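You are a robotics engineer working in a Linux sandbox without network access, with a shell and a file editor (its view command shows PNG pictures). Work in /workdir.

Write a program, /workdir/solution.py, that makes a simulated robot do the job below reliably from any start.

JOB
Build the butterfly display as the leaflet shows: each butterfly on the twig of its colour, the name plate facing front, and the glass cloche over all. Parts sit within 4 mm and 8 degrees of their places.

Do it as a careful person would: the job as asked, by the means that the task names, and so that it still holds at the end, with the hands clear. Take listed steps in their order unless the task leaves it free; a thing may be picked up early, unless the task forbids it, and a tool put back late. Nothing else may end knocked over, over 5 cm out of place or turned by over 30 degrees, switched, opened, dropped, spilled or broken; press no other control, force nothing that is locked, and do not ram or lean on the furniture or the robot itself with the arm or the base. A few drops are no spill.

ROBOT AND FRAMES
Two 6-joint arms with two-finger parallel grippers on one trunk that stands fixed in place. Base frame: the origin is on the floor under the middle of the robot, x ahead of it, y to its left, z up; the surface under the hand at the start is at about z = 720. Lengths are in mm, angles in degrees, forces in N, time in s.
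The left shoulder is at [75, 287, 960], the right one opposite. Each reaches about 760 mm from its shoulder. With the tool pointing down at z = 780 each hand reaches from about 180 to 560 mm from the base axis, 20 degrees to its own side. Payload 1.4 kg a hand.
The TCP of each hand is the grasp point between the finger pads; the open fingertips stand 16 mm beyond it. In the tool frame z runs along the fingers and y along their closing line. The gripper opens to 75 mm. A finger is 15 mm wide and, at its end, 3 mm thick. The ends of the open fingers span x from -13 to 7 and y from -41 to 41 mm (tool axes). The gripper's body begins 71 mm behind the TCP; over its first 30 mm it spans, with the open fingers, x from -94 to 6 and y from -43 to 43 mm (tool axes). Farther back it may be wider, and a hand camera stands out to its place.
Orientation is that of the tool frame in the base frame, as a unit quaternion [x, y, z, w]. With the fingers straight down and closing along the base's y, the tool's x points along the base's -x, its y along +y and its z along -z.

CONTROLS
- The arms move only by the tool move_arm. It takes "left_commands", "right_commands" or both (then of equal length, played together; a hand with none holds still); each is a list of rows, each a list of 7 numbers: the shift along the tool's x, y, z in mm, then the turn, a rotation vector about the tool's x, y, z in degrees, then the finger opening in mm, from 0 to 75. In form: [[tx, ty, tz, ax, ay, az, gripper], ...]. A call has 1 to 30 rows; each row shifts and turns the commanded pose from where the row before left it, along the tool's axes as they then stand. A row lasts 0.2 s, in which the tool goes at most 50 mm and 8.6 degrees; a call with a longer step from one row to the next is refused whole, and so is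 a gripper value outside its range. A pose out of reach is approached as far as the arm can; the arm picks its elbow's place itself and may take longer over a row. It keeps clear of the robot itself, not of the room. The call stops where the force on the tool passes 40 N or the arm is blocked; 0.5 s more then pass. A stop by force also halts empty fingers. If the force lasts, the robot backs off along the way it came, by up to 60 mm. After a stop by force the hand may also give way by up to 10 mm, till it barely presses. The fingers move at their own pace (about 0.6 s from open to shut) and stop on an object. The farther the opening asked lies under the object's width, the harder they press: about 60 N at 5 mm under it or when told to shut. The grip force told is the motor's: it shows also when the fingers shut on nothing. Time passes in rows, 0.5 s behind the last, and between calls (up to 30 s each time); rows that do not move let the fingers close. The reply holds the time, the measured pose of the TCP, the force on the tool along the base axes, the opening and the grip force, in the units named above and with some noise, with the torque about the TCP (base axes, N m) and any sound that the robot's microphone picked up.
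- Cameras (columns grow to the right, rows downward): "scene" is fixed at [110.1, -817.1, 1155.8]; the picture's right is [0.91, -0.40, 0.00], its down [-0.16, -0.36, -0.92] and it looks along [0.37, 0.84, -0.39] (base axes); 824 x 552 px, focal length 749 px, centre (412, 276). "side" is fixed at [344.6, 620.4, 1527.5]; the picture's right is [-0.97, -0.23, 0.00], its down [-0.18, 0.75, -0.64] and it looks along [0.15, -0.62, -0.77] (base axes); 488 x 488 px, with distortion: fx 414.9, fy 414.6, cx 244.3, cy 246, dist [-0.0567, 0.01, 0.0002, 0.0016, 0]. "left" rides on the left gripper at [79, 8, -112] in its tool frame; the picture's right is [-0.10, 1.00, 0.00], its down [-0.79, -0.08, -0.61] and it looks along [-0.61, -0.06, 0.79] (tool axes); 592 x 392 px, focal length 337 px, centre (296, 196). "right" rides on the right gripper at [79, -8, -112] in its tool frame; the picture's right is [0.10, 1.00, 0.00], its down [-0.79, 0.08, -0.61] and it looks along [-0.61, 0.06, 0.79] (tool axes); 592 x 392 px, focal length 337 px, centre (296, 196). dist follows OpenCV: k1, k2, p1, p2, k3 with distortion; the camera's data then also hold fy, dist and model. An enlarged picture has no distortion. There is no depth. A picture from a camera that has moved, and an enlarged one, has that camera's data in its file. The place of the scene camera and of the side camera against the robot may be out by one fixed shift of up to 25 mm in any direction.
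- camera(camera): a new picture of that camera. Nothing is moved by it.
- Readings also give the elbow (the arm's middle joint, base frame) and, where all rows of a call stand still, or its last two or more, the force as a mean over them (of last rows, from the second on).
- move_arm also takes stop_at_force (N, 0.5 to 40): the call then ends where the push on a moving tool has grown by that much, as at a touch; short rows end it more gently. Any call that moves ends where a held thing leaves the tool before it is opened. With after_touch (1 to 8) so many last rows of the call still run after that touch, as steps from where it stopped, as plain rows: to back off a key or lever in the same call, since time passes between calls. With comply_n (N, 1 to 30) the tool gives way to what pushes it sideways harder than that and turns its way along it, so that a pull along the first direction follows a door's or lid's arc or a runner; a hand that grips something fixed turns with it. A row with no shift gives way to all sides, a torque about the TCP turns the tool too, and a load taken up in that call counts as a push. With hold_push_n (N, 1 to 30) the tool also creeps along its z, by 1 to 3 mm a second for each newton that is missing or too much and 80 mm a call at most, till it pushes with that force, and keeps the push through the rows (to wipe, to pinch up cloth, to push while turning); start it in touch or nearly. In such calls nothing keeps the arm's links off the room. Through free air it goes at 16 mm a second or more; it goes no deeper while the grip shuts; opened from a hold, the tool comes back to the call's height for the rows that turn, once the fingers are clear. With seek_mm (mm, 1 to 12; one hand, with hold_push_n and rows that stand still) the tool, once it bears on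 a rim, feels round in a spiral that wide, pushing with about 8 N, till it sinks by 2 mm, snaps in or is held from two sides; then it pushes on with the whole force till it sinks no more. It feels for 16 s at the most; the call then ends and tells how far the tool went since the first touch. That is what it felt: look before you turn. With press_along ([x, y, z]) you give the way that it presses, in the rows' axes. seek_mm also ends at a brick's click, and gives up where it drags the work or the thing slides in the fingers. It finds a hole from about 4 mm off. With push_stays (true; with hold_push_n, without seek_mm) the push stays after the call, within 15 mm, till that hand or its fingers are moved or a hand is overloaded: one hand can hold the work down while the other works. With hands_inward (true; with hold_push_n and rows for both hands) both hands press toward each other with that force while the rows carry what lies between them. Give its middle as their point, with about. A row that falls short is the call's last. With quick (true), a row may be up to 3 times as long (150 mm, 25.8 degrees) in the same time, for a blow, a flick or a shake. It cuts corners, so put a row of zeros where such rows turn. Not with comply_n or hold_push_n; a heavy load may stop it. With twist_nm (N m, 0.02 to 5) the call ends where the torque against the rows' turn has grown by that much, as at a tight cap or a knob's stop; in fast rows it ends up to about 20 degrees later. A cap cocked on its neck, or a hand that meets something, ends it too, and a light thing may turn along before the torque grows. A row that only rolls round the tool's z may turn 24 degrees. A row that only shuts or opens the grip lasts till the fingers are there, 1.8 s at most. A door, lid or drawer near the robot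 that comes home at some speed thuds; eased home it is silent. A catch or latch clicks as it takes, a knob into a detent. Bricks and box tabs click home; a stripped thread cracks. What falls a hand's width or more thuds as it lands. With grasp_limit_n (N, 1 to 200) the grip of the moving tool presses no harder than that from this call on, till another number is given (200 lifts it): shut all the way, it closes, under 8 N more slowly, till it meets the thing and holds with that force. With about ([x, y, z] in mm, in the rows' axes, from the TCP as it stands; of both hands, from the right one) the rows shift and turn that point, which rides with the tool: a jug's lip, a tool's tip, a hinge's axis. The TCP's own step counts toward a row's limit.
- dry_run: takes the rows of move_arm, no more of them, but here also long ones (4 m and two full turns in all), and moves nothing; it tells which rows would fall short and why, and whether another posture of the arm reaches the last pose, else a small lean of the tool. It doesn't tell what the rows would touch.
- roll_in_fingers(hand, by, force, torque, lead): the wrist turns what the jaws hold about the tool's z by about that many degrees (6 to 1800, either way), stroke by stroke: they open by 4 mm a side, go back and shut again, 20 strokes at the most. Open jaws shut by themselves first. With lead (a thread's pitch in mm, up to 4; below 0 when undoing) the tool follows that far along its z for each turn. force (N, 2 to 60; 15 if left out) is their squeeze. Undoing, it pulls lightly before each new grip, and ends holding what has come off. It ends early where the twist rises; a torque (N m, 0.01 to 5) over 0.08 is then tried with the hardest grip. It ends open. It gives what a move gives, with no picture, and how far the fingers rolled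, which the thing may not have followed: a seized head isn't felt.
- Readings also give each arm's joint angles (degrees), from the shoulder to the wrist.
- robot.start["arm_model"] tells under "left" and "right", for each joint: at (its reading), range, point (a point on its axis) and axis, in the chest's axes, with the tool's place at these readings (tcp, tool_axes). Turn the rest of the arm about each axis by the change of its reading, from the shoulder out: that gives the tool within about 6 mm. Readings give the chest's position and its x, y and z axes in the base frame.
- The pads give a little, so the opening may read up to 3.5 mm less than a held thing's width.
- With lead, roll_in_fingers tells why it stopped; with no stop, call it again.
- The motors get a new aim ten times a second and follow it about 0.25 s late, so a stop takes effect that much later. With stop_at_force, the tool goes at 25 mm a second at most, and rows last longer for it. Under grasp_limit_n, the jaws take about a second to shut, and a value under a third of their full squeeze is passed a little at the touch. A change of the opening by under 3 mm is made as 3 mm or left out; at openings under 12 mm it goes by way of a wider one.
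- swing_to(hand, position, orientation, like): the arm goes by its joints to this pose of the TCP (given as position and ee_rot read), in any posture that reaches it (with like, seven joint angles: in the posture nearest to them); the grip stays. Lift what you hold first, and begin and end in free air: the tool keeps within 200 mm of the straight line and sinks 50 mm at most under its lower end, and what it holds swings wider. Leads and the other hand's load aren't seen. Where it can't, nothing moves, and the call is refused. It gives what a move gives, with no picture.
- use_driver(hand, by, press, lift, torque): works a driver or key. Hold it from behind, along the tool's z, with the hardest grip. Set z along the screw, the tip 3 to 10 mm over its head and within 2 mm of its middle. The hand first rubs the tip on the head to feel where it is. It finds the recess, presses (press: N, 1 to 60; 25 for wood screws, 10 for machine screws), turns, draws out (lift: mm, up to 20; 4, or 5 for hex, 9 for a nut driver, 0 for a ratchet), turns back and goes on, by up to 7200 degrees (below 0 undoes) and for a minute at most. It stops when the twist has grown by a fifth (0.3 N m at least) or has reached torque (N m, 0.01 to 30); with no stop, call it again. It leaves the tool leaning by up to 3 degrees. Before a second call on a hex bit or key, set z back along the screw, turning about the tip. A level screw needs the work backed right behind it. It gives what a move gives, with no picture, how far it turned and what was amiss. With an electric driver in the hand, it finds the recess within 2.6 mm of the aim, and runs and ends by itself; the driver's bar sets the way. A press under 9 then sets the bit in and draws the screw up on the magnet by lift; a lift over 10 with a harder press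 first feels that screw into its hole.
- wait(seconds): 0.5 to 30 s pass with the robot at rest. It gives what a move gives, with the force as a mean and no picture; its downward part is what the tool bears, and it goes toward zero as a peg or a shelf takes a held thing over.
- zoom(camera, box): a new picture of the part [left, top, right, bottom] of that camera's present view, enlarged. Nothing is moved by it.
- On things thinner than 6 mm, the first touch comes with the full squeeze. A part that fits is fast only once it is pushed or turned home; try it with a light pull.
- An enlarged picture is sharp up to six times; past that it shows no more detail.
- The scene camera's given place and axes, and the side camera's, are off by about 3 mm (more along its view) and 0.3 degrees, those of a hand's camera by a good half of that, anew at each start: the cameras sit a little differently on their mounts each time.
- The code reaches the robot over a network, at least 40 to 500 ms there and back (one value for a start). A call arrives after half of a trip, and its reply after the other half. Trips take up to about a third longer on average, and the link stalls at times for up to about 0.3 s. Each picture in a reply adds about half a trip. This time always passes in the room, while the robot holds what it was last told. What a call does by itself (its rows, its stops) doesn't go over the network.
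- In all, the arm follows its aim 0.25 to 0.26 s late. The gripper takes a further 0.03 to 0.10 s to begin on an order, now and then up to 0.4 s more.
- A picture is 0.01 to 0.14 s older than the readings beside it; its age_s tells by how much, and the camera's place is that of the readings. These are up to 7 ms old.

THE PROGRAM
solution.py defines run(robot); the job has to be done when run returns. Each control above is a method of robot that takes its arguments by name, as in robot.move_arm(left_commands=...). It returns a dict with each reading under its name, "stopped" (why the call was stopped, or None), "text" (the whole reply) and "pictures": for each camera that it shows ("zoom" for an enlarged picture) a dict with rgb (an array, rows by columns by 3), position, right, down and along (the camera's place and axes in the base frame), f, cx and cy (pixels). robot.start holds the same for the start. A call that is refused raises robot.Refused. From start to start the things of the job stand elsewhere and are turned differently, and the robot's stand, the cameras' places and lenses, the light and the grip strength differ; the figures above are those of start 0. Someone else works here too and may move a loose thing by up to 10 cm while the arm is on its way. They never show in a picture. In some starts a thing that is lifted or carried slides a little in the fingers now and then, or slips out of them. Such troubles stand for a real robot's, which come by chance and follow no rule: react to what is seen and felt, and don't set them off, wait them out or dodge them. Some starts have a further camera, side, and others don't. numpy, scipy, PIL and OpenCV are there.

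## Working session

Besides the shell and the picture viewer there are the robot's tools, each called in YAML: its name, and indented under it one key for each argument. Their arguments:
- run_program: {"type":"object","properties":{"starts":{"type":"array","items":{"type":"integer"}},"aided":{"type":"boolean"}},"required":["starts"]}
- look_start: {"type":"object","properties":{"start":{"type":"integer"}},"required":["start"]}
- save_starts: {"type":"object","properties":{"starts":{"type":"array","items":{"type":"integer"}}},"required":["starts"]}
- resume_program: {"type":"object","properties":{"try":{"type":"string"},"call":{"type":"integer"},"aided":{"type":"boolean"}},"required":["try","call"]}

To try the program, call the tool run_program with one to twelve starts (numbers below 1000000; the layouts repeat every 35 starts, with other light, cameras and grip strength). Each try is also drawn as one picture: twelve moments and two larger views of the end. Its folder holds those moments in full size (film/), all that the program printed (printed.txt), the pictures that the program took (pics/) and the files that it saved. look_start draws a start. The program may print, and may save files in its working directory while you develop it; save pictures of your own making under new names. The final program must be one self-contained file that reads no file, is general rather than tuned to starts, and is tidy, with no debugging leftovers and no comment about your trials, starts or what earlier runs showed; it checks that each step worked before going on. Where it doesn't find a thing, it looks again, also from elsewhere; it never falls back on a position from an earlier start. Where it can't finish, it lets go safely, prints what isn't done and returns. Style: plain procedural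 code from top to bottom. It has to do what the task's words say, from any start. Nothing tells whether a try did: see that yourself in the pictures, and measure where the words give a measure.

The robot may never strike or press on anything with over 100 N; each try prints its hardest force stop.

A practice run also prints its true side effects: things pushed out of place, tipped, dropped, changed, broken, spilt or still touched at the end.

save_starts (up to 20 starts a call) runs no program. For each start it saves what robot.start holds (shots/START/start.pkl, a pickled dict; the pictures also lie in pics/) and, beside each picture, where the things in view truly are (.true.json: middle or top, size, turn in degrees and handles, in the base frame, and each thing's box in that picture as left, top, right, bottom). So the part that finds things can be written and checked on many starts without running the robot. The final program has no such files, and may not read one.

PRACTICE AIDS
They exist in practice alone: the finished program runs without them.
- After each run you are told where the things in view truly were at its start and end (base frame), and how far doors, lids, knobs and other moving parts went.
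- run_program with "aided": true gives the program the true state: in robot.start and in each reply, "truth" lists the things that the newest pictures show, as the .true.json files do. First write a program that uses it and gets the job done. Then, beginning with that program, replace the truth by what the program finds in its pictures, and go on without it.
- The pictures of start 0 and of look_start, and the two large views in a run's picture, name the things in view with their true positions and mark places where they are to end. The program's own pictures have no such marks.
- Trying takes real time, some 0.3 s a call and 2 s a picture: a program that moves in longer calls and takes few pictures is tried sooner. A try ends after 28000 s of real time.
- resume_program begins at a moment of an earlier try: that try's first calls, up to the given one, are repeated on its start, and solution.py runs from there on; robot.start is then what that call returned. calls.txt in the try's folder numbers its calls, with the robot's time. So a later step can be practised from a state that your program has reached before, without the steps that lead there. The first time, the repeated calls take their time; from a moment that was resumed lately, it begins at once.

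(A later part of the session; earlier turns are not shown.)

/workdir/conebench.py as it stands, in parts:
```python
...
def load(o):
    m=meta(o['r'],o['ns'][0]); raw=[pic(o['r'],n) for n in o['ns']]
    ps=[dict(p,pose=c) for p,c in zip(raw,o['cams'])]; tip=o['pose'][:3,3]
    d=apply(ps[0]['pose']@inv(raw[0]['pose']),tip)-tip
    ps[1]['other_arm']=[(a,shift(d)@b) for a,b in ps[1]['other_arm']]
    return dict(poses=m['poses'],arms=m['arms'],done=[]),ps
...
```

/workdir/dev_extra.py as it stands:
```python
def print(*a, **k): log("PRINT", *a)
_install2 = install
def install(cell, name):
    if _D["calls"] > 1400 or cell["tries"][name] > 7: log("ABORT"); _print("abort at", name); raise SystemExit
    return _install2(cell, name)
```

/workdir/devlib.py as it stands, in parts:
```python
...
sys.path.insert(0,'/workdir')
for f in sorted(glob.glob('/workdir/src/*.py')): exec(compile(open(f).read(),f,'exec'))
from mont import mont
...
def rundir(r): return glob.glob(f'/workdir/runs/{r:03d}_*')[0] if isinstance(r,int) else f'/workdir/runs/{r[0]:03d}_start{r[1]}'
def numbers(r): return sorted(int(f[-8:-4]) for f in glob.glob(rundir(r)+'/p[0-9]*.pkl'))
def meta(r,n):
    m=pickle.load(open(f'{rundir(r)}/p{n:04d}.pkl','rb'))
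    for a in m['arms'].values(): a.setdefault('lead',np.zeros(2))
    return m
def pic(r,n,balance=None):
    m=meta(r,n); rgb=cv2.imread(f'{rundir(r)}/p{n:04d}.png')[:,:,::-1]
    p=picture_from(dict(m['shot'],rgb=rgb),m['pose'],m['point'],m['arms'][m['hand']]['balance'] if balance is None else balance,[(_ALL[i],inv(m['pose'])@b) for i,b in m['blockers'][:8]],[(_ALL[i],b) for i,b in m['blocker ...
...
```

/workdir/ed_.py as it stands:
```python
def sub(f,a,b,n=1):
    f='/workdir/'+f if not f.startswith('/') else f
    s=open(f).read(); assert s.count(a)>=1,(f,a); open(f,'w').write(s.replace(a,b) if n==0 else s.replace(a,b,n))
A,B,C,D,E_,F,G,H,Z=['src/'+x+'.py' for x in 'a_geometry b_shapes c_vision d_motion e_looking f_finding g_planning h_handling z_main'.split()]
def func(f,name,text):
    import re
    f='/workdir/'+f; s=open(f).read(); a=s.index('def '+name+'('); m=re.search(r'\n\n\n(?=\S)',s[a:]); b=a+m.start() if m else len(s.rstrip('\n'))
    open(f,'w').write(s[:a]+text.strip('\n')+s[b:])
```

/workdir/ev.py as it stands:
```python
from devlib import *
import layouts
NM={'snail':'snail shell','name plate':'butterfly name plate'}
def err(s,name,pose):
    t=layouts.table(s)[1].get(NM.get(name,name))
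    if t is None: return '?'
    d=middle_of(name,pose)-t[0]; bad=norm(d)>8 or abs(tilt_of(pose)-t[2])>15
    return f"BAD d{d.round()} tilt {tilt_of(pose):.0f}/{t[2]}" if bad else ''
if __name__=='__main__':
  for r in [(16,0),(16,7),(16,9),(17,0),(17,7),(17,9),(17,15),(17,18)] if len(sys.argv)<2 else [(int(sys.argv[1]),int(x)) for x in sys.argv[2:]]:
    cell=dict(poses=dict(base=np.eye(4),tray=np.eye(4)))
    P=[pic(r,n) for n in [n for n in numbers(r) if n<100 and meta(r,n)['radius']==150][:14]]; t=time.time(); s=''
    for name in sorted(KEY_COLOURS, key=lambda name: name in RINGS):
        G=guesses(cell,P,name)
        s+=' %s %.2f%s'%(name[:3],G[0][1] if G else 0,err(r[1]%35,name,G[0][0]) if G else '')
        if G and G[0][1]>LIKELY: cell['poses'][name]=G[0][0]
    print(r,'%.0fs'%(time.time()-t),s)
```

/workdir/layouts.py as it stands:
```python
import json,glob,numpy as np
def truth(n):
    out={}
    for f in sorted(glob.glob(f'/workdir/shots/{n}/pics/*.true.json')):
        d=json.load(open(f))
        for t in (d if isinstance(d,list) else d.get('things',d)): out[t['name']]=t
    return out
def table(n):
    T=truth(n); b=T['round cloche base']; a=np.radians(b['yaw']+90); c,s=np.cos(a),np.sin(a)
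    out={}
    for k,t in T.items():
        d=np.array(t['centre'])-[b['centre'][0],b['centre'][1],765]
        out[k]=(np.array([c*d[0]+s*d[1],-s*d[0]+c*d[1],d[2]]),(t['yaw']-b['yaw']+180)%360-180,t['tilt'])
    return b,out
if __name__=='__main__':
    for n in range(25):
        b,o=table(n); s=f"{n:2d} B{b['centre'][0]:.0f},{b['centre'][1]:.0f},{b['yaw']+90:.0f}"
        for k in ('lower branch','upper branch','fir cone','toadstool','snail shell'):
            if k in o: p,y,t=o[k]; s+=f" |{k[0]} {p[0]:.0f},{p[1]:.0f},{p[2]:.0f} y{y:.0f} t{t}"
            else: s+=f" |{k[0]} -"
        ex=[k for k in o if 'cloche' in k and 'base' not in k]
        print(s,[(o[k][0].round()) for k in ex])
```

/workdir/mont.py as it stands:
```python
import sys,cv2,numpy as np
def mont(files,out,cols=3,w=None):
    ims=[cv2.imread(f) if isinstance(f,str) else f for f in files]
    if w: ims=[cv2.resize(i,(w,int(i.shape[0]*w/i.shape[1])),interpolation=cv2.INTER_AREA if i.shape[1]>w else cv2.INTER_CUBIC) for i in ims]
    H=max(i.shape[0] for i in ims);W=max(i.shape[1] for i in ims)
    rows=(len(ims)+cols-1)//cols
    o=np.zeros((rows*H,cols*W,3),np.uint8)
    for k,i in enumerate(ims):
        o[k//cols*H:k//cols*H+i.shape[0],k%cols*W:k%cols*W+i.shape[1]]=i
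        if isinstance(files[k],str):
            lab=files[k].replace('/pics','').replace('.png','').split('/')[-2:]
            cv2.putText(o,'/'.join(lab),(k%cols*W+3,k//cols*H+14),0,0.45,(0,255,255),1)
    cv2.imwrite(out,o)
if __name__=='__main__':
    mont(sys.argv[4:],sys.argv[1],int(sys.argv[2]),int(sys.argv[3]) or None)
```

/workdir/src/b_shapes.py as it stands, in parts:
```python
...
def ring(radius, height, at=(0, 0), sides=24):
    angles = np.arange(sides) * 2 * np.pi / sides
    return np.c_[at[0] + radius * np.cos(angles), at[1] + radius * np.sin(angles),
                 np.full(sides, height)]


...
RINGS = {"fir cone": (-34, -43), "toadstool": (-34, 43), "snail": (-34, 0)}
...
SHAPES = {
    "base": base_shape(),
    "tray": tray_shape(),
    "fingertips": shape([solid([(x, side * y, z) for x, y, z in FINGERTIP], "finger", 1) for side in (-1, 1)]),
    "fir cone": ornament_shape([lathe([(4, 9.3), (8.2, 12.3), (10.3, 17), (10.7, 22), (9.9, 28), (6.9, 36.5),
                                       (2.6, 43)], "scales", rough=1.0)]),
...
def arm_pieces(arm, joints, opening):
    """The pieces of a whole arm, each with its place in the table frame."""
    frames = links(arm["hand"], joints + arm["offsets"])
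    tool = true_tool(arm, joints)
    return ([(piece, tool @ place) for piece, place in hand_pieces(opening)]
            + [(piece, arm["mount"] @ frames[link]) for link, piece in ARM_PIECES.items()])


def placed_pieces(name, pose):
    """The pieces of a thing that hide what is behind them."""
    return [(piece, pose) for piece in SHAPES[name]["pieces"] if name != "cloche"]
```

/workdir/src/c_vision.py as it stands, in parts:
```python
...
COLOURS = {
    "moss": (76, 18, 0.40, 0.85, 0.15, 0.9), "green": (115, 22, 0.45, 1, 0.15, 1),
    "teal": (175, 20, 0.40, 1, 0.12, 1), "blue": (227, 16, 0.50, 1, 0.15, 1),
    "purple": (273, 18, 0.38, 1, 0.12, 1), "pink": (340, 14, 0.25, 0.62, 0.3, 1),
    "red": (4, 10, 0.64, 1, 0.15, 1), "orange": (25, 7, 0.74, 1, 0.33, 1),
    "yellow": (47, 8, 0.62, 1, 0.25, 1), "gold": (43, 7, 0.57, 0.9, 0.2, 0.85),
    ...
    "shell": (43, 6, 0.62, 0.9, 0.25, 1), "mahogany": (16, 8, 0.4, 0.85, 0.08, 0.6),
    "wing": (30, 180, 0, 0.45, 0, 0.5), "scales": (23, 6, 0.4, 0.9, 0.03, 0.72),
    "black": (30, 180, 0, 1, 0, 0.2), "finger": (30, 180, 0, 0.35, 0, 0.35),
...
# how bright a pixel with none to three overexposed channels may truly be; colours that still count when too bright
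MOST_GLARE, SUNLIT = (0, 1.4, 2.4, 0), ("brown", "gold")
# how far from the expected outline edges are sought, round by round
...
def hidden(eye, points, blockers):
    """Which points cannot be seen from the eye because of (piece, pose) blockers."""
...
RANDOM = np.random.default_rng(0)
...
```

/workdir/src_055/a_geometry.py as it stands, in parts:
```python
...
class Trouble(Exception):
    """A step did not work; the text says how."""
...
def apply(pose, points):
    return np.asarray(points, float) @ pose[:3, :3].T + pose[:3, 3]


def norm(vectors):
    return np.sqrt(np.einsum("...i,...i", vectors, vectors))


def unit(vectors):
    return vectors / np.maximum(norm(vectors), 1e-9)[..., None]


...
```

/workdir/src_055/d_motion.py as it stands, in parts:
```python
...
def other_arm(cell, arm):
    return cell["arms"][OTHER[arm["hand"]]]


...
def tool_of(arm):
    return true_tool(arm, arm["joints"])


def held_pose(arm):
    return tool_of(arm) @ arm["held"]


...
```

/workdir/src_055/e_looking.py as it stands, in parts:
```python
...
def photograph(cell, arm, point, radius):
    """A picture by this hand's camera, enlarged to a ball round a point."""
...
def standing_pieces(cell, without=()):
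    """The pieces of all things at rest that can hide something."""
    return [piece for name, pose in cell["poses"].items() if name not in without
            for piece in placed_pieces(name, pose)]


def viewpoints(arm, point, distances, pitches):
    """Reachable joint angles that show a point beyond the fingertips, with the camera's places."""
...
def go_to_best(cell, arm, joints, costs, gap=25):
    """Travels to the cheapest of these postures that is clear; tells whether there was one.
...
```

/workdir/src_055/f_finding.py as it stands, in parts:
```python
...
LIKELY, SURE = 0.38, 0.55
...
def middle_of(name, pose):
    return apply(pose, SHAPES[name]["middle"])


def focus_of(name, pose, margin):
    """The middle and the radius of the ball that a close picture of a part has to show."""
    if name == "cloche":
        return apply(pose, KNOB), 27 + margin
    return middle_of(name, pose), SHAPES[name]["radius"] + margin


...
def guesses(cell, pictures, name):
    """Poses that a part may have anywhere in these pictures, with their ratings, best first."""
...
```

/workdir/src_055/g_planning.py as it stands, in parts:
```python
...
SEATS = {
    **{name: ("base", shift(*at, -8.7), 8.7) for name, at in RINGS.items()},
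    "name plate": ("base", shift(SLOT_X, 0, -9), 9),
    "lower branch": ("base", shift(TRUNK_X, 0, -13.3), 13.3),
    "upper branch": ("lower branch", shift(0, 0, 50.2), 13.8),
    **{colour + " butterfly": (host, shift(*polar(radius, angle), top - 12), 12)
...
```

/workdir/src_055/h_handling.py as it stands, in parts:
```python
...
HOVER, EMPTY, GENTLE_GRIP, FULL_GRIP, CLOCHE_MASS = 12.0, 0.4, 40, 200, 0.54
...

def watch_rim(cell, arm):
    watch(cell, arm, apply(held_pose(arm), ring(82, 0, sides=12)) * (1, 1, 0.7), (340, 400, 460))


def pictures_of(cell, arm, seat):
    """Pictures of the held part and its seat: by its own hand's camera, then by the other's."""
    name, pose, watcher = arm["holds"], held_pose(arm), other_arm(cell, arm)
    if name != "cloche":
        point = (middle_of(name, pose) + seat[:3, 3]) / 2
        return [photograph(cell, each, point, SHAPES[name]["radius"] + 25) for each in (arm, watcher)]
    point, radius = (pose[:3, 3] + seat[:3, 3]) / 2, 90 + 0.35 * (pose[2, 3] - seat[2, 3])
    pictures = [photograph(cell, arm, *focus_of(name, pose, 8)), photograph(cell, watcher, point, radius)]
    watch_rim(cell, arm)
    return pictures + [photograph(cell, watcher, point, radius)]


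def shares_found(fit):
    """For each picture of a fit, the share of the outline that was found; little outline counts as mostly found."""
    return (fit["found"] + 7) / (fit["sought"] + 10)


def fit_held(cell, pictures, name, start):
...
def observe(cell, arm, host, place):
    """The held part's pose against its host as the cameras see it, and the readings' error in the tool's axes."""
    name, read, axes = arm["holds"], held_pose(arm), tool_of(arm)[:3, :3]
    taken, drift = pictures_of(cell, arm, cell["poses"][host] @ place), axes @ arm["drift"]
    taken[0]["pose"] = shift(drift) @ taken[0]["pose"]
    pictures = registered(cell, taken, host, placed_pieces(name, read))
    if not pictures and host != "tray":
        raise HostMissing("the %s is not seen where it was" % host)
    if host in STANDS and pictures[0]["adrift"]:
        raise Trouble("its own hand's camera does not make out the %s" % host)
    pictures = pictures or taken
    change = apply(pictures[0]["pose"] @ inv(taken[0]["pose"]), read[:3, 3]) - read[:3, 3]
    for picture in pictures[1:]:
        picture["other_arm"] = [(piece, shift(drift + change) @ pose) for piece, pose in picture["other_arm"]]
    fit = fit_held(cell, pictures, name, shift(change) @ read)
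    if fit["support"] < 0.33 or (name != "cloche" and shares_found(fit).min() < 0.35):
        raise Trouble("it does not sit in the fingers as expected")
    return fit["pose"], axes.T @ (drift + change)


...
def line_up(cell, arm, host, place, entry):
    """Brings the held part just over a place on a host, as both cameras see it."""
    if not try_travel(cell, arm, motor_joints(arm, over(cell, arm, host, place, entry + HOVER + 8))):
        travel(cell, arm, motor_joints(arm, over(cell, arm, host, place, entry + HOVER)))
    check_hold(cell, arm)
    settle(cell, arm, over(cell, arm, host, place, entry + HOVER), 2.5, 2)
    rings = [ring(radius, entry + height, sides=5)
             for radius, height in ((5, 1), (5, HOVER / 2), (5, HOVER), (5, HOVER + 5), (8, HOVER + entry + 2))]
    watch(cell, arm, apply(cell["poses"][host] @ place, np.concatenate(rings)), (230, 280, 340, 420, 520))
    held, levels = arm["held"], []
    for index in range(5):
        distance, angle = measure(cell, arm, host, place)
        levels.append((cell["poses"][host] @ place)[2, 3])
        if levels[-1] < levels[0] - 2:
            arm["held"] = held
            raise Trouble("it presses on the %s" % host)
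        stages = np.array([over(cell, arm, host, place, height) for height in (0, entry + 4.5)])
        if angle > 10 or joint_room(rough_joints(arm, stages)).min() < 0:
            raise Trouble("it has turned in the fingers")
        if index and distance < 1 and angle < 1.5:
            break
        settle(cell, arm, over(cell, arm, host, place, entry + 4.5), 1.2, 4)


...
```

```bash
cd /workdir && export OMP_NUM_THREADS=1 && sed -i "s#glob.glob('/workdir/src/\*.py')#glob.glob('/workdir/'+os.environ.get('SRC','src')+'/*.py')#" devlib.py && python3 - <<'EOF'
from ed_ import *
sub(C,'("brown", "gold")','("brown", "gold", "scales")')
sub(C,'"scales": (23, 6, 0.4, 0.9, 0.03, 0.72)','"scales": (24, 7, 0.4, 0.9, 0.03, 0.72)')
EOF
cat > ev2.py <<'EOF'
from ev import *
from multiprocessing import Pool
import re
RS=[tuple(map(int,re.findall(r'(\d+)_start(\d+)',d)[0])) for k in (35,36,42,43,45,48,49,50) for d in sorted(glob.glob(f'runs/{k:03d}_start*'))]
def work(r):
    cell=dict(poses=dict(base=np.eye(4),tray=np.eye(4)),done=[])
    P=[pic(r,n) for n in [n for n in numbers(r) if n<100 and meta(r,n)['radius']==150][:14]]; out=[]
    for name in ['lower branch','upper branch','toadstool','snail','fir cone']:
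        G=guesses(cell,P,name)
        if name in RINGS: out.append((G[0][1] if G else 0,err(r[1]%35,name,G[0][0]) if G else 'none'))
        if G and G[0][1]>LIKELY: cell['poses'][name]=G[0][0]
    return r,out
if __name__=='__main__':
    with Pool(2) as P: R=P.map(work,RS,1)
    print(np.percentile([[x[0] for x in o] for r,o in R],[5,20,50],axis=0).T)
    for r,o in R:
        for n,x in zip(('toad','snail','cone'),o):
            if x[1] or x[0]<.5: print(r,n,'%.2f'%x[0],x[1])
EOF
time SRC=src_055 python3 ev2.py; python3 ev2.py
```

```text
[[0.61 0.69 0.75]
 [0.72 0.77 0.81]
 [0.77 0.81 0.87]]
(35, 74) snail 0.76 BAD d[ -92. -510.    7.] tilt 88/90
(36, 151) snail 0.69 BAD d[3. 8. 3.] tilt 13/0
(36, 157) snail 0.75 BAD d[-113. -204.   -7.] tilt 71/0
(36, 161) snail 0.82 BAD d[ -40. -481.   -1.] tilt 79/90
(43, 228) cone 0.79 BAD d[-1.  1.  2.] tilt 15/0
(43, 269) toad 0.61 BAD d[ 3.  0. -0.] tilt 17/0
(45, 286) cone 0.77 BAD d[1. 0. 0.] tilt 23/0
(50, 362) cone 0.83 BAD d[-1.  3.  0.] tilt 16/0
(50, 363) snail 0.76 BAD d[-2.  1.  2.] tilt 21/0
Still running in the background as job /tmp/bash_jobs.1000/bd7293565daf (pid 19279).
real	6m22.675s
user	12m27.820s
sys	0m0.842s
```

```bash
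cd /workdir && export OMP_NUM_THREADS=1 && python3 - <<'EOF'
from ed_ import *
func(H,'watch','''
def watch(cell, arm, seat):
    """Brings the other hand's camera to a new side from which it sees the held part's foot over its seat.

    It looks along the fingers' closing line if it can, as their own camera looks across that.
    """
    name, pose, watcher = arm["holds"], held_pose(arm), other_arm(cell, arm)
    if name == "cloche":
        points, distances = apply(pose, ring(82, 0, sides=12)) * (1, 1, 0.7), (340, 400, 460)
    else:
        entry, tip, distances = SEATS[name][2], pose[2, 3] - seat[2, 3], (230, 280, 340, 420, 520)
        levels = ((5, entry + 1), (5, (entry + tip) / 2), (5, tip), (5, tip + 5), (8, tip + entry + 2))
        points = apply(seat, np.concatenate([ring(*level, sides=5) for level in levels]))
    middle = points.mean(axis=0)
    joints, eyes = viewpoints(watcher, middle, distances, (0, 12, 24, 34, 44, 54))
    blockers = standing_pieces(cell) + arm_pieces(arm, arm["joints"], arm["width"]) + placed_pieces(name, pose)
    blind, views = np.mean([hidden(point, eyes, blockers) for point in points], axis=0), unit(eyes - middle)
    if name == "cloche":
        slant = 60 * (unit(views[:, :2]) @ unit(arm["watched"][:2])) ** 2 + 60 * np.abs(views[:, 2] - 0.6)
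    else:
        slant = 9 / (0.15 + (views @ tool_of(arm)[:3, 1]) ** 2) + 10 * views[:, 2]
        slant += 50 * np.maximum(views @ arm["watched"], 0) ** 8
    costs = (70 * blind + slant + norm(eyes - middle) / 25 + np.abs(joints - watcher["joints"]).max(axis=1) / 15
             + RANDOM.uniform(0, 3, len(eyes)))
    if not go_to_best(cell, watcher, joints, costs, 35) and name == "cloche":
        raise Trouble("the other hand finds no place to watch from")
    arm["watched"] = unit((tool_of(watcher) @ watcher["camera"])[:3, 3] - middle)
''')
sub(H,'''def watch_rim(cell, arm):
    watch(cell, arm, apply(held_pose(arm), ring(82, 0, sides=12)) * (1, 1, 0.7), (340, 400, 460))


''','')
func(H,'pictures_of','''
def pictures_of(cell, arm, seat):
    """Pictures of the held part and its seat: by its own hand's camera, then by the other's.

    The other looks from two sides at the cloche's rim and at an ornament's peg, which their own hand hardly sees.
    """
    name, pose, watcher = arm["holds"], held_pose(arm), other_arm(cell, arm)
    height = pose[2, 3] - seat[2, 3]
    own = focus = (middle_of(name, pose) + seat[:3, 3]) / 2, SHAPES[name]["radius"] + 25
    if name == "cloche":
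        own, focus = focus_of(name, pose, 8), ((pose[:3, 3] + seat[:3, 3]) / 2, 90 + 0.35 * height)
    pictures = [photograph(cell, arm, *own), photograph(cell, watcher, *focus)]
    if name == "cloche" or (name in RINGS and height > SEATS[name][2] + 1):
        watch(cell, arm, seat)
        pictures.append(photograph(cell, watcher, *focus))
    return pictures
''')
sub(H,'''    rings = [ring(radius, entry + height, sides=5)
             for radius, height in ((5, 1), (5, HOVER / 2), (5, HOVER), (5, HOVER + 5), (8, HOVER + entry + 2))]
    watch(cell, arm, apply(cell["poses"][host] @ place, np.concatenate(rings)), (230, 280, 340, 420, 520))
''','''    watch(cell, arm, cell["poses"][host] @ place)
''')
sub(H,'''    watch_rim(cell, arm)
    for stage''','''    watch(cell, arm, cell["poses"]["base"] @ place)
    for stage''')
EOF
grep -n "watch" src/*.py | cut -c1-150; cat src/e_looking.py | sed -n 1,110p
```

```text
src/d_motion.py:27:                friction=np.zeros(6), aim=joints_for(hand, reading), watched=np.zeros(3))
src/g_planning.py:87:    An ornament is best held with the fingers closing from the sides, as the other hand can then watch it well.
src/h_handling.py:87:    arm.update(holds=name, held=held, drift=np.zeros(3), watched=np.zeros(3), gripped=arm["width"], pushes=0,
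src/h_handling.py:93:def watch(cell, arm, seat):
src/h_handling.py:98:    name, pose, watcher = arm["holds"], held_pose(arm), other_arm(cell, arm)
src/h_handling.py:106:    joints, eyes = viewpoints(watcher, middle, distances, (0, 12, 24, 34, 44, 54))
src/h_handling.py:110:        slant = 60 * (unit(views[:, :2]) @ unit(arm["watched"][:2])) ** 2 + 60 * np.abs(views[:, 2] - 0.6)
src/h_handling.py:113:        slant += 50 * np.maximum(views @ arm["watched"], 0) ** 8
src/h_handling.py:114:    costs = (70 * blind + slant + norm(eyes - middle) / 25 + np.abs(joints - watcher["joints"]).max(axis=1) / 15
src/h_handling.py:116:    if not go_to_best(cell, watcher, joints, costs, 35) and name == "cloche":
src/h_handling.py:117:        raise Trouble("the other hand finds no place to watch from")
src/h_handling.py:118:    arm["watched"] = unit((tool_of(watcher) @ watcher["camera"])[:3, 3] - middle)
src/h_handling.py:126:    name, pose, watcher = arm["holds"], held_pose(arm), other_arm(cell, arm)
src/h_handling.py:131:    pictures = [photograph(cell, arm, *own), photograph(cell, watcher, *focus)]
src/h_handling.py:133:        watch(cell, arm, seat)
src/h_handling.py:134:        pictures.append(photograph(cell, watcher, *focus))
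src/h_handling.py:211:    watch(cell, arm, cell["poses"][host] @ place)
src/h_handling.py:233:    watch(cell, arm, cell["poses"]["base"] @ place)
src/h_handling.py:253:    After some misses it feels for the hole along the watching camera's line of sight, where that tells least.
src/h_handling.py:269:        aside = PUSHES_ASIDE[arm["pushes"] % len(PUSHES_ASIDE)] * arm["watched"]


# ----------------------------------------------------------------- looking

def photograph(cell, arm, point, radius):
    """A picture by this hand's camera, enlarged to a ball round a point."""
    local = apply(inv(tool_of(arm) @ arm["camera"]), point)
    half = np.clip(radius * arm["f"] / max(local[2], 1) / arm["size"][1], 1 / 12, 0.5) * arm["size"]
    middle = np.clip(arm["centre"] + arm["f"] * local[:2] / max(local[2], 1), half, arm["size"] - half)
    reply = cell["robot"].zoom(camera=arm["hand"], box=[*map(float, middle - half), *map(float, middle + half)])
    shot = reply["pictures"]["zoom"]
    joints = joints_for(arm["hand"], camera_of(shot) @ inv(arm["lens"]))
    fingers = [(piece, inv(arm["camera"]) @ place) for piece, place in hand_pieces(arm["width"])[:8]]
    other = other_arm(cell, arm)
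    picture = picture_from(shot, true_tool(arm, joints) @ arm["camera"], point, arm["balance"], fingers,
                           arm_pieces(other, other["joints"], other["width"]))
    return dict(picture, joints=joints, play=arm["play"])


def standing_pieces(cell, without=()):
    """The pieces of all things at rest that can hide something."""
    return [piece for name, pose in cell["poses"].items() if name not in without
            for piece in placed_pieces(name, pose)]


def viewpoints(arm, point, distances, pitches):
    """Reachable joint angles that show a point beyond the fingertips, with the camera's places."""
    yaw, pitch, distance = (grid.ravel() for grid in
                            np.meshgrid(np.arange(-120, 121, 12.0), pitches, distances))
    tools = pointing(yaw, pitch)
    cameras = tools @ arm["camera"]
    eyes = point - distance[:, None] * (cameras[:, :3, :3] @ unit(np.array([0, -0.3, 1])))
    tools[:, :3, 3] = eyes - cameras[:, :3, 3]
    joints = rough_joints(arm, tools)
    reachable = joint_room(joints) > 4
    return joints[reachable], eyes[reachable]


def go_to_best(cell, arm, joints, costs, gap=25):
    """Travels to the cheapest of these postures that is clear; tells whether there was one.

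    The hand rather keeps well away from the glass, which may have been moved.
    """
    other = other_arm(cell, arm)
    if "cloche" in cell["poses"]:
        tools = inv(cell["poses"]["cloche"]) @ true_tool(arm, joints)
        corners = HAND_CORNERS @ np.swapaxes(tools[:, :3, :3], 1, 2) + tools[:, None, :3, 3]
        inside_by = np.minimum(190 - norm(corners[..., :2]), 225 - corners[..., 2]).max(axis=1)
        costs = costs + np.interp(inside_by, (0, 10, 100), (0, 10, 30))
    cloud = obstacles(cell, arm, other_at=other["joints"] if other["holds"] else REST)
    clear = (goal for goal in joints[np.argsort(costs)] if clearance(carried_pieces(arm, goal), cloud, gap) >= gap)
    return any(try_travel(cell, arm, goal) for goal in itertools.islice(clear, 8))


def look_at(cell, arm, point, radius, count, distances, side=np.zeros(3)):
    """Pictures of a ball round a point, from directions that differ well and lie toward a side."""
    pictures, other = [], other_arm(cell, arm)
    if norm(tool_of(other)[:2, 3] - point[:2]) < 300:
        stand_back(cell, other)
    joints, eyes = viewpoints(arm, point, distances, (-8, 4, 14, 24, 34))
    blind = hidden(point, eyes, [(piece, pose) for piece, pose in standing_pieces(cell)
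                                 if depth_in(piece, apply(inv(pose), [point]))[0] < -3])
    for _ in range(count):
        costs = (np.abs(joints - arm["joints"]).max(axis=1) / 8 + norm(eyes - point) / 12 + 25 * blind
                 - 70 * np.minimum(unit(eyes - point) @ side, 0.6))
        for picture in pictures:
            apart = np.degrees(np.arccos(np.clip(unit(eyes - point) @ unit(picture["pose"][:3, 3] - point), -1, 1)))
            costs += np.maximum(40 - apart, 0) ** 2 / 20
        if not go_to_best(cell, arm, joints, costs):
            raise Trouble("the %s hand finds no place to look from" % arm["hand"])
        pictures.append(photograph(cell, arm, point, radius))
    return pictures


def blobs(picture, colour, least):
    """Rays to the patches of a colour, largest first, with their areas in square radians."""
    mask = (colour_map(picture, colour, 1) > 127).astype(np.uint8)
    _, _, stats, middles = cv2.connectedComponentsWithStats(mask)
    areas = stats[1:, cv2.CC_STAT_AREA] / picture["f"] ** 2
    order = [index for index in np.argsort(-areas) if areas[index] > least]
    return rays(picture, middles[1:][order]), areas[order]


def sight_base(picture, guess, doubt):
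    """The base's pose in one picture, with the weights of its six values; None if unsure."""
    for _ in range(3):
        pose = search([picture], "base", [guess], doubt, [])[0]
        pose = fit_edges([picture], "base", pose, (20, 10), reaches=(5, 4, 3, 2))["pose"]
        turns = pose @ spin(2, np.arange(0, 360, 1.5))
        pose = turns[colour_scores([picture], [SPOTS["base"]], turns, 2).argmax()]
        fit = fit_edges([picture], "base", pose, (20, 10), reaches=(4, 3, 2.5, 1.5, 1, 0.7), slack=(0.4, 0.04))
        if fit["support"] > 0.72:
            return fit["pose"], np.linalg.cholesky(inv(inv(fit["information"])[:6, :6])).T
    return None


def find_base(cell):
    """Looks over the table for the moss and makes the base's frame the table frame."""
    for point, hand in itertools.product(((490, -50, 0), (430, 100, 0), (520, -200, 0)), HANDS[::-1]):
        arm, point = cell["arms"][hand], np.array(point, float)
        joints, _ = viewpoints(arm, point, (360, 390), (4, 16))
        travel(cell, arm, joints[np.abs(joints - REST).max(axis=1).argmin()])
        picture = photograph(cell, arm, point, 190)
        eye = picture["pose"][:3, 3]
        for ray in blobs(picture, "moss", 0.01)[0][:3]:
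            middle = eye - ray * eye[2] / ray[2]
            sighting = sight_base(photograph(cell, arm, middle, 100), shift(middle), (12, 2))
            if sighting:
                base = shift(sighting[0][:2, 3].tolist() + [0]) @ spin(2, heading(sighting[0][:, 0]))
                for each in cell["arms"].values():
```

```bash
tail -n +13 /tmp/bash_jobs.1000/bd7293565daf/stdout
```

```text
[[0.62 0.71 0.76]
 [0.74 0.79 0.82]
 [0.78 0.84 0.88]]
(35, 121) cone 0.76 BAD d[ 197. -673.   -3.] tilt 16/0
(36, 151) snail 0.71 BAD d[4. 7. 5.] tilt 12/0
(36, 157) snail 0.76 BAD d[-113. -207.   -5.] tilt 86/0
(36, 161) snail 0.81 BAD d[ -43. -483.    3.] tilt 85/90
(42, 184) cone 0.84 BAD d[-1.  1. -1.] tilt 16/0
(43, 194) snail 0.76 BAD d[-6.  1.  1.] tilt 22/0
(49, 324) cone 0.84 BAD d[ 0.  1. -2.] tilt 18/0
(50, 363) snail 0.74 BAD d[-3. -0.  2.] tilt 18/0
(50, 363) cone 0.49 BAD d[ 190. -478.   -6.] tilt 25/0
```

```bash
cd /workdir && export OMP_NUM_THREADS=1 && python3 - <<'EOF'
import pickle, numpy as np
np.set_printoptions(precision=2,suppress=True)
T={t:pickle.load(open(f'cb_{t}.pkl','rb')) for t in ('base','peg','sun','sunhue')}
for k,r in enumerate(T['base']):
    s={t:np.array([x['shares'].min() for x in T[t][k]['res']]) for t in T}
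    if min(v.min() for v in s.values())<.5: print(r['r'],r['i'],*s.values())
EOF
```

```text
(32, 54) 8 [0.48 0.47] [0.64 0.62] [0.64 0.62] [0.72 0.73]
(32, 54) 10 [0.19 0.21] [0.24 0.22] [0.24 0.22] [0.5  0.51]
(40, 151) 6 [0.48 0.47] [0.48 0.47] [0.48 0.47] [0.48 0.48]
(40, 151) 8 [0.49 0.47] [0.49 0.49] [0.48 0.49] [0.51 0.52]
(40, 151) 10 [0.43 0.43] [0.4  0.43] [0.4  0.43] [0.44 0.46]
(40, 151) 12 [0.29 0.3 ] [0.29 0.29] [0.29 0.29] [0.32 0.35]
(52, 357) 7 [0.25 0.21] [0.57 0.56] [0.6  0.55] [0.57 0.62]
(52, 357) 11 [0.4  0.23] [0.72 0.6 ] [0.72 0.66] [0.82 0.71]
(52, 357) 13 [0.27 0.29] [0.67 0.65] [0.67 0.65] [0.83 0.8 ]
(55, 357) 5 [0.3  0.34] [0.52 0.51] [0.63 0.64] [0.65 0.65]
(55, 357) 7 [0.3  0.28] [0.46 0.46] [0.48 0.49] [0.73 0.7 ]
(55, 357) 9 [0.43 0.39] [0.57 0.57] [0.62 0.61] [0.68 0.69]
(55, 357) 11 [0.39 0.36] [0.48 0.49] [0.6 0.6] [0.66 0.66]
(55, 357) 13 [0.35 0.38] [0.54 0.46] [0.6 0.6] [0.71 0.67]
(55, 357) 15 [0.3  0.31] [0.41 0.46] [0.42 0.46] [0.55 0.54]
```

```bash
cd /workdir && export OMP_NUM_THREADS=1 && cat > ev3.py <<'EOF'
from ev import *
from multiprocessing import Pool
import devlib
def work(a):
    r,h,w,seed=a
    COLOURS['scales']=(h,w,*COLOURS['scales'][2:]); devlib.RANDOM=np.random.default_rng(seed)
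    cell=dict(poses=dict(base=np.eye(4),tray=np.eye(4)),done=[])
    cp=pickle.load(open(sorted(glob.glob(rundir(r)+'/cp*.pkl'))[0],'rb'))
    for n in ['lower branch','upper branch','toadstool','snail']:
        if n in cp['poses']: cell['poses'][n]=cp['poses'][n]
    P=[pic(r,n) for n in [n for n in numbers(r) if n<100 and meta(r,n)['radius']==150][:14]]
    G=guesses(cell,P,'fir cone')
    return a,[(round(float(g[1]),2),middle_of('fir cone',g[0]).round()) for g in G[:3]]
with Pool(2) as P:
    for x in P.map(work,[(r,h,w,s) for r in ((35,121),(50,363)) for h,w in ((23,6),(24,6),(24,7)) for s in (1,2)],1): print(*x)
EOF
python3 ev3.py | sed 's/array//g'
```

```text
((35, 121), 23, 6, 1) [(0.69, ([-138.,  461.,  -23.])), (0.61, ([-137.,  462.,  -24.])), (0.61, ([-137.,  461.,  -24.]))]
((35, 121), 23, 6, 2) [(0.75, ([-138.,  464.,  -27.])), (0.59, ([-138.,  461.,  -26.])), (0.56, ([-138.,  462.,  -22.]))]
((35, 121), 24, 6, 1) [(0.77, ([-138.,  462.,  -24.])), (0.63, ([-138.,  462.,  -25.])), (0.61, ([  60., -216.,  -24.]))]
((35, 121), 24, 6, 2) [(0.69, ([-139.,  463.,  -27.])), (0.63, ([-138.,  463.,  -27.])), (0.62, ([-138.,  460.,  -23.]))]
((35, 121), 24, 7, 1) [(0.53, ([  54., -217.,  -20.])), (0.47, ([  52., -212.,  -17.])), (0.45, ([  49., -213.,  -15.]))]
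((35, 121), 24, 7, 2) [(0.58, ([  54., -218.,  -18.])), (0.45, ([  49., -212.,  -15.])), (0.44, ([  49., -214.,  -15.]))]
((50, 363), 23, 6, 1) [(0.79, ([-136.,  261.,  -14.])), (0.45, ([  52., -211.,  -16.])), (0.41, ([  50., -211.,  -15.]))]
((50, 363), 23, 6, 2) [(0.78, ([-136.,  261.,  -14.])), (0.42, ([  51., -211.,  -16.])), (0.5, ([  58., -217.,  -21.]))]
((50, 363), 24, 6, 1) [(0.79, ([-136.,  261.,  -14.])), (0.56, ([  59., -218.,  -23.])), (0.42, ([  51., -212.,  -17.]))]
((50, 363), 24, 6, 2) [(0.79, ([-136.,  261.,  -14.])), (0.51, ([  55., -219.,  -19.])), (0.43, ([  50., -213.,  -16.]))]
((50, 363), 24, 7, 1) [(0.53, ([  56., -218.,  -20.])), (0.45, ([  46., -139.,  -14.])), (0.41, ([  52., -213.,  -18.]))]
((50, 363), 24, 7, 2) [(0.53, ([  55., -219.,  -19.])), (0.43, ([  50., -137.,  -16.])), (0.4, ([  52., -213.,  -19.]))]
```

```bash
cd /workdir && export OMP_NUM_THREADS=1 && python3 - <<'EOF'
from ed_ import *
sub(C,'"scales": (24, 7, 0.4, 0.9, 0.03, 0.72)','"scales": (23, 6, 0.4, 0.9, 0.03, 0.72)')
sub(H,'(name != "cloche" and shares_found(fit).min() < 0.35)','(name != "cloche" and np.sum(shares_found(fit) > 0.35) < 2)')
EOF
timeout 560 python3 ev2.py
```

```text
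[[0.62 0.71 0.76]
 [0.74 0.79 0.82]
 [0.77 0.81 0.86]]
(36, 151) snail 0.72 BAD d[3. 7. 5.] tilt 6/0
(36, 157) snail 0.78 BAD d[-112. -205.   -8.] tilt 72/0
(36, 161) snail 0.82 BAD d[ -41. -481.    0.] tilt 72/90
(43, 269) toad 0.62 BAD d[ 3. -1.  0.] tilt 18/0
(45, 285) snail 0.80 BAD d[-146. -222.   -7.] tilt 80/0
(45, 286) cone 0.74 BAD d[ 2.  1. -1.] tilt 19/0
(49, 324) cone 0.82 BAD d[ 0.  1. -1.] tilt 21/0
(50, 363) snail 0.75 BAD d[-2.  1.  2.] tilt 17/0
```

```bash
cd /workdir && grep -n "guesses snail\|plan snail" runs/045_start285/log.txt | cut -c1-170 | head; grep -n "guesses snail\|plan snail" runs/035_start74/log.txt | cut -c1-170 | head -5; python3 build.py
```

```text
17:[75 136s] guesses snail [0.81 0.66 0.55 0.55 0.54] (array([ 10., 217., -23.]), 'tilt 2')
65:[134 272s] plan snail merit -11 left [-2  2 17] y140 p40  (1.1s)
17:[75 112s] guesses snail [0.75 0.67 0.67 0.65 0.63] (array([-48., 512., -33.]), 'tilt 92')
65:[131 231s] plan snail merit -8 left [-1  2 19] y120 p60  (0.5s)
2539 lines
```

run_program:
  starts: [357,287,385,389,398,404]

```text
start 357: the program ran to its end; ended at 1410 s after 871 calls; force stops 0; side effects: none; picture: runs/056_start357/film.png
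truly, at the start (base frame, mm): round cloche base middle [419.0, -159.0, 747.0], turned -90.0 degrees; lower branch middle [350.0, 31.0, 765.0], turned -90.0 degrees; blue butterfly middle [400.0, -419.0, 763.0], turned -90.0 degrees; orange butterfly middle [476.0, -449.0, 763.0], turned -90.0 degrees; white butterfly middle [326.0, -464.0, 763.0], turned -90.0 degrees; green butterfly middle [475.0, -299.0, 763.0], turned -90.0 degrees; upper branch middle [439.0, 47.0, 764.0], turned 122.0 degrees; yellow butterfly middle [326.0, -539.0, 763.0], turned -90.0 degrees; red butterfly middle [475.0, -374.0, 763.0], turned -90.0 degrees; pink butterfly middle [325.0, -389.0, 763.0], turned -90.0 degrees; teal butterfly middle [401.0, -494.0, 763.0], turned -90.0 degrees; purple butterfly middle [400.0, -344.0, 763.0], turned -90.0 degrees; snail shell middle [342.0, 322.0, 735.0], turned -71.0 degrees; toadstool middle [280.0, 246.0, 750.0], turned -147.0 degrees; fir cone middle [275.0, 128.0, 751.0], turned -44.0 degrees; butterfly name plate middle [279.0, -159.0, 748.0], turned -90.0 degrees
truly, at the end (base frame, mm): round cloche base middle [419.0, -159.0, 747.0], turned -90.0 degrees; lower branch middle [440.0, -159.0, 784.0], turned -91.0 degrees; blue butterfly middle [426.0, -107.0, 816.0], turned -91.0 degrees; orange butterfly middle [424.0, -210.0, 816.0], turned -90.0 degrees; white butterfly middle [463.0, -133.0, 816.0], turned -91.0 degrees; green butterfly middle [464.0, -185.0, 816.0], turned -90.0 degrees; upper branch middle [421.0, -159.0, 837.0], turned -89.0 degrees; yellow butterfly middle [396.0, -128.0, 870.0], turned -88.0 degrees; red butterfly middle [397.0, -188.0, 870.0], turned -90.0 degrees; pink butterfly middle [444.0, -123.0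, 870.0], turned -90.0 degrees; teal butterfly middle [445.0, -192.0, 870.0], turned -90.0 degrees; purple butterfly middle [424.0, -159.0, 889.0], turned -89.0 degrees; snail shell middle [385.0, -159.0, 773.0], turned -10.0 degrees; toadstool middle [385.0, -116.0, 778.0], turned 134.0 degrees; fir cone middle [385.0, -202.0, 779.0], turned -18.0 degrees; butterfly name plate middle [359.0, -159.0, 771.0], turned -90.0 degrees

start 287: the program ran to its end; ended at 1187 s after 855 calls; force stops 0; side effects: none; picture: runs/056_start287/film.png
truly, at the start (base frame, mm): round cloche base middle [419.0, -159.0, 747.0], turned -90.0 degrees; lower branch middle [350.0, 31.0, 765.0], turned -90.0 degrees; blue butterfly middle [400.0, -419.0, 763.0], turned -90.0 degrees; orange butterfly middle [476.0, -449.0, 763.0], turned -90.0 degrees; white butterfly middle [326.0, -464.0, 763.0], turned -90.0 degrees; green butterfly middle [475.0, -299.0, 763.0], turned -90.0 degrees; upper branch middle [439.0, 47.0, 764.0], turned 122.0 degrees; yellow butterfly middle [326.0, -539.0, 763.0], turned -90.0 degrees; red butterfly middle [475.0, -374.0, 763.0], turned -90.0 degrees; pink butterfly middle [325.0, -389.0, 763.0], turned -90.0 degrees; teal butterfly middle [401.0, -494.0, 763.0], turned -90.0 degrees; purple butterfly middle [400.0, -344.0, 763.0], turned -90.0 degrees; snail shell middle [342.0, 322.0, 735.0], turned -71.0 degrees; toadstool middle [280.0, 246.0, 750.0], turned -147.0 degrees; fir cone middle [275.0, 128.0, 751.0], turned -44.0 degrees; butterfly name plate middle [279.0, -159.0, 748.0], turned -90.0 degrees
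truly, at the end (base frame, mm): round cloche base middle [419.0, -159.0, 747.0], turned -90.0 degrees; lower branch middle [439.0, -159.0, 784.0], turned -90.0 degrees; blue butterfly middle [423.0, -108.0, 816.0], turned -91.0 degrees; orange butterfly middle [421.0, -210.0, 816.0], turned -90.0 degrees; white butterfly middle [464.0, -135.0, 816.0], turned -90.0 degrees; green butterfly middle [462.0, -185.0, 816.0], turned -90.0 degrees; upper branch middle [420.0, -159.0, 837.0], turned -89.0 degrees; yellow butterfly middle [396.0, -129.0, 870.0], turned -92.0 degrees; red butterfly middle [397.0, -188.0, 870.0], turned -89.0 degrees; pink butterfly middle [444.0, -126.0, 870.0], turned -90.0 degrees; teal butterfly middle [445.0, -191.0, 870.0], turned -90.0 degrees; purple butterfly middle [425.0, -157.0, 889.0], turned -89.0 degrees; snail shell middle [385.0, -159.0, 773.0], turned -56.0 degrees; toadstool middle [385.0, -116.0, 778.0], turned -84.0 degrees; fir cone middle [386.0, -202.0, 779.0], turned -20.0 degrees; butterfly name plate middle [359.0, -158.0, 771.0], turned -89.0 degrees

start 385: the program ran to its end; ended at 1345 s after 1019 calls; force stops 0; side effects: none; picture: runs/056_start385/film.png
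truly, at the start (base frame, mm): round cloche base middle [496.0, -50.0, 747.0], turned -90.0 degrees; lower branch middle [428.0, 141.0, 765.0], turned -90.0 degrees; blue butterfly middle [474.0, -310.0, 763.0], turned -90.0 degrees; orange butterfly middle [549.0, -340.0, 763.0], turned -90.0 degrees; white butterfly middle [399.0, -354.0, 763.0], turned -90.0 degrees; green butterfly middle [550.0, -190.0, 763.0], turned -90.0 degrees; upper branch middle [336.0, 126.0, 764.0], turned -72.0 degrees; yellow butterfly middle [399.0, -429.0, 763.0], turned -90.0 degrees; red butterfly middle [550.0, -265.0, 763.0], turned -90.0 degrees; pink butterfly middle [399.0, -279.0, 763.0], turned -90.0 degrees; teal butterfly middle [474.0, -385.0, 763.0], turned -90.0 degrees; purple butterfly middle [475.0, -235.0, 763.0], turned -90.0 degrees; snail shell middle [435.0, 267.0, 744.0], turned -57.0 degrees; toadstool middle [363.0, 394.0, 750.0], turned -180.0 degrees; fir cone middle [348.0, 285.0, 751.0], turned 143.0 degrees; butterfly name plate middle [356.0, -49.0, 748.0], turned -90.0 degrees
truly, at the end (base frame, mm): round cloche base middle [496.0, -50.0, 747.0], turned -90.0 degrees; lower branch middle [517.0, -50.0, 784.0], turned -90.0 degrees; blue butterfly middle [500.0, 1.0, 816.0], turned -91.0 degrees; orange butterfly middle [500.0, -100.0, 816.0], turned -92.0 degrees; white butterfly middle [540.0, -25.0, 816.0], turned -90.0 degrees; green butterfly middle [541.0, -74.0, 816.0], turned -88.0 degrees; upper branch middle [498.0, -50.0, 837.0], turned -90.0 degrees; yellow butterfly middle [475.0, -21.0, 870.0], turned -88.0 degrees; red butterfly middle [475.0, -79.0, 870.0], turned -90.0 degrees; pink butterfly middle [520.0, -14.0, 870.0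], turned -89.0 degrees; teal butterfly middle [522.0, -82.0, 870.0], turned -90.0 degrees; purple butterfly middle [501.0, -51.0, 889.0], turned -90.0 degrees; snail shell middle [462.0, -50.0, 773.0], turned -56.0 degrees; toadstool middle [462.0, -7.0, 778.0], turned 146.0 degrees; fir cone middle [462.0, -93.0, 779.0], turned 171.0 degrees; butterfly name plate middle [437.0, -50.0, 771.0], turned -90.0 degrees

start 389: the program ran to its end; ended at 1238 s after 885 calls; force stops 0; side effects: none; picture: runs/056_start389/film.png
truly, at the start (base frame, mm): round cloche base middle [479.0, -51.0, 747.0], turned -92.0 degrees; lower branch middle [417.0, 142.0, 765.0], turned -92.0 degrees; blue butterfly middle [449.0, -310.0, 763.0], turned -92.0 degrees; orange butterfly middle [522.0, -343.0, 763.0], turned -92.0 degrees; white butterfly middle [372.0, -352.0, 763.0], turned -92.0 degrees; green butterfly middle [528.0, -193.0, 763.0], turned -92.0 degrees; upper branch middle [557.0, 126.0, 768.0], turned -92.0 degrees; yellow butterfly middle [369.0, -427.0, 763.0], turned -92.0 degrees; red butterfly middle [525.0, -268.0, 763.0], turned -92.0 degrees; pink butterfly middle [375.0, -277.0, 763.0], turned -92.0 degrees; teal butterfly middle [446.0, -385.0, 763.0], turned -92.0 degrees; purple butterfly middle [451.0, -235.0, 763.0], turned -92.0 degrees; snail shell middle [451.0, 463.0, 731.0], turned 35.0 degrees; toadstool middle [342.0, 269.0, 750.0], turned -174.0 degrees; fir cone middle [425.0, 340.0, 751.0], turned 113.0 degrees; butterfly name plate middle [339.0, -45.0, 748.0], turned -92.0 degrees
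truly, at the end (base frame, mm): round cloche base middle [479.0, -51.0, 747.0], turned -92.0 degrees; lower branch middle [498.0, -52.0, 784.0], turned -93.0 degrees; blue butterfly middle [484.0, 2.0, 816.0], turned -95.0 degrees; orange butterfly middle [480.0, -105.0, 816.0], turned -93.0 degrees; white butterfly middle [523.0, -30.0, 816.0], turned -93.0 degrees; green butterfly middle [521.0, -79.0, 816.0], turned -93.0 degrees; upper branch middle [479.0, -51.0, 837.0], turned -92.0 degrees; yellow butterfly middle [457.0, -19.0, 870.0], turned -92.0 degrees; red butterfly middle [453.0, -79.0, 870.0], turned -92.0 degrees; pink butterfly middle [504.0, -19.0, 870.0], turned -92.0 degrees; teal butterfly middle [502.0, -86.0, 870.0], turned -96.0 degrees; purple butterfly middle [483.0, -50.0, 889.0], turned -94.0 degrees; snail shell middle [445.0, -49.0, 773.0], turned -129.0 degrees; toadstool middle [447.0, -7.0, 778.0], turned -171.0 degrees; fir cone middle [443.0, -93.0, 779.0], turned 119.0 degrees; butterfly name plate middle [419.0, -48.0, 771.0], turned -92.0 degrees

start 398: the program ran to its end; ended at 1658 s after 932 calls; force stops 0; side effects: none; picture: runs/056_start398/film.png
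truly, at the start (base frame, mm): round cloche base middle [466.0, -101.0, 747.0], turned -90.0 degrees; lower branch middle [420.0, 66.0, 753.0], turned -179.0 degrees; blue butterfly middle [445.0, -361.0, 763.0], turned -90.0 degrees; orange butterfly middle [520.0, -392.0, 763.0], turned -90.0 degrees; white butterfly middle [370.0, -406.0, 763.0], turned -90.0 degrees; green butterfly middle [520.0, -242.0, 763.0], turned -90.0 degrees; upper branch middle [603.0, 76.0, 755.0], turned 28.0 degrees; yellow butterfly middle [370.0, -481.0, 763.0], turned -90.0 degrees; red butterfly middle [520.0, -317.0, 763.0], turned -90.0 degrees; pink butterfly middle [370.0, -331.0, 763.0], turned -90.0 degrees; teal butterfly middle [445.0, -436.0, 763.0], turned -90.0 degrees; purple butterfly middle [445.0, -286.0, 763.0], turned -90.0 degrees; snail shell middle [326.0, 310.0, 744.0], turned -171.0 degrees; toadstool middle [480.0, 377.0, 741.0], turned -151.0 degrees; fir cone middle [331.0, 159.0, 751.0], turned -156.0 degrees; butterfly name plate middle [326.0, -101.0, 748.0], turned -90.0 degrees
truly, at the end (base frame, mm): round cloche base middle [466.0, -101.0, 747.0], turned -90.0 degrees; lower branch middle [486.0, -102.0, 784.0], turned -91.0 degrees; blue butterfly middle [470.0, -51.0, 816.0], turned -93.0 degrees; orange butterfly middle [470.0, -153.0, 816.0], turned -90.0 degrees; white butterfly middle [509.0, -75.0, 816.0], turned -91.0 degrees; green butterfly middle [511.0, -126.0, 816.0], turned -91.0 degrees; upper branch middle [466.0, -101.0, 837.0], turned -89.0 degrees; yellow butterfly middle [442.0, -73.0, 870.0], turned -88.0 degrees; red butterfly middle [444.0, -131.0, 870.0], turned -90.0 degrees; pink butterfly middle [491.0, -67.0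, 870.0], turned -88.0 degrees; teal butterfly middle [492.0, -134.0, 870.0], turned -90.0 degrees; purple butterfly middle [470.0, -103.0, 889.0], turned -89.0 degrees; snail shell middle [432.0, -102.0, 773.0], turned -135.0 degrees; toadstool middle [432.0, -58.0, 778.0], turned -148.0 degrees; fir cone middle [432.0, -145.0, 779.0], turned 162.0 degrees; butterfly name plate middle [406.0, -101.0, 771.0], turned -90.0 degrees

start 404: the program ran to its end; ended at 1241 s after 883 calls; force stops 0; side effects: none; picture: runs/056_start404/film.png
truly, at the start (base frame, mm): round cloche base middle [475.0, -57.0, 747.0], turned -92.0 degrees; lower branch middle [414.0, 136.0, 765.0], turned -92.0 degrees; blue butterfly middle [444.0, -316.0, 763.0], turned -92.0 degrees; orange butterfly middle [518.0, -349.0, 763.0], turned -92.0 degrees; white butterfly middle [367.0, -358.0, 763.0], turned -92.0 degrees; green butterfly middle [524.0, -199.0, 763.0], turned -92.0 degrees; upper branch middle [555.0, 120.0, 768.0], turned -92.0 degrees; yellow butterfly middle [364.0, -433.0, 763.0], turned -92.0 degrees; red butterfly middle [521.0, -274.0, 763.0], turned -92.0 degrees; pink butterfly middle [371.0, -283.0, 763.0], turned -92.0 degrees; teal butterfly middle [441.0, -391.0, 763.0], turned -92.0 degrees; purple butterfly middle [447.0, -241.0, 763.0], turned -92.0 degrees; snail shell middle [427.0, 309.0, 744.0], turned 160.0 degrees; toadstool middle [351.0, 345.0, 750.0], turned -178.0 degrees; fir cone middle [338.0, 253.0, 751.0], turned -90.0 degrees; butterfly name plate middle [335.0, -51.0, 748.0], turned -92.0 degrees
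truly, at the end (base frame, mm): round cloche base middle [475.0, -57.0, 747.0], turned -92.0 degrees; lower branch middle [496.0, -57.0, 784.0], turned -92.0 degrees; blue butterfly middle [482.0, -6.0, 816.0], turned -92.0 degrees; orange butterfly middle [477.0, -107.0, 816.0], turned -96.0 degrees; white butterfly middle [520.0, -34.0, 816.0], turned -92.0 degrees; green butterfly middle [520.0, -83.0, 816.0], turned -92.0 degrees; upper branch middle [477.0, -56.0, 837.0], turned -94.0 degrees; yellow butterfly middle [455.0, -26.0, 870.0], turned -92.0 degrees; red butterfly middle [452.0, -84.0, 870.0], turned -94.0 degrees; pink butterfly middle [504.0, -23.0, 870.0], turned -94.0 degrees; teal butterfly middle [499.0, -91.0, 870.0], turned -96.0 degrees; purple butterfly middle [481.0, -55.0, 889.0], turned -95.0 degrees; snail shell middle [441.0, -56.0, 773.0], turned 158.0 degrees; toadstool middle [443.0, -12.0, 778.0], turned -170.0 degrees; fir cone middle [439.0, -98.0, 779.0], turned -149.0 degrees; butterfly name plate middle [415.0, -54.0, 771.0], turned -92.0 degrees
```

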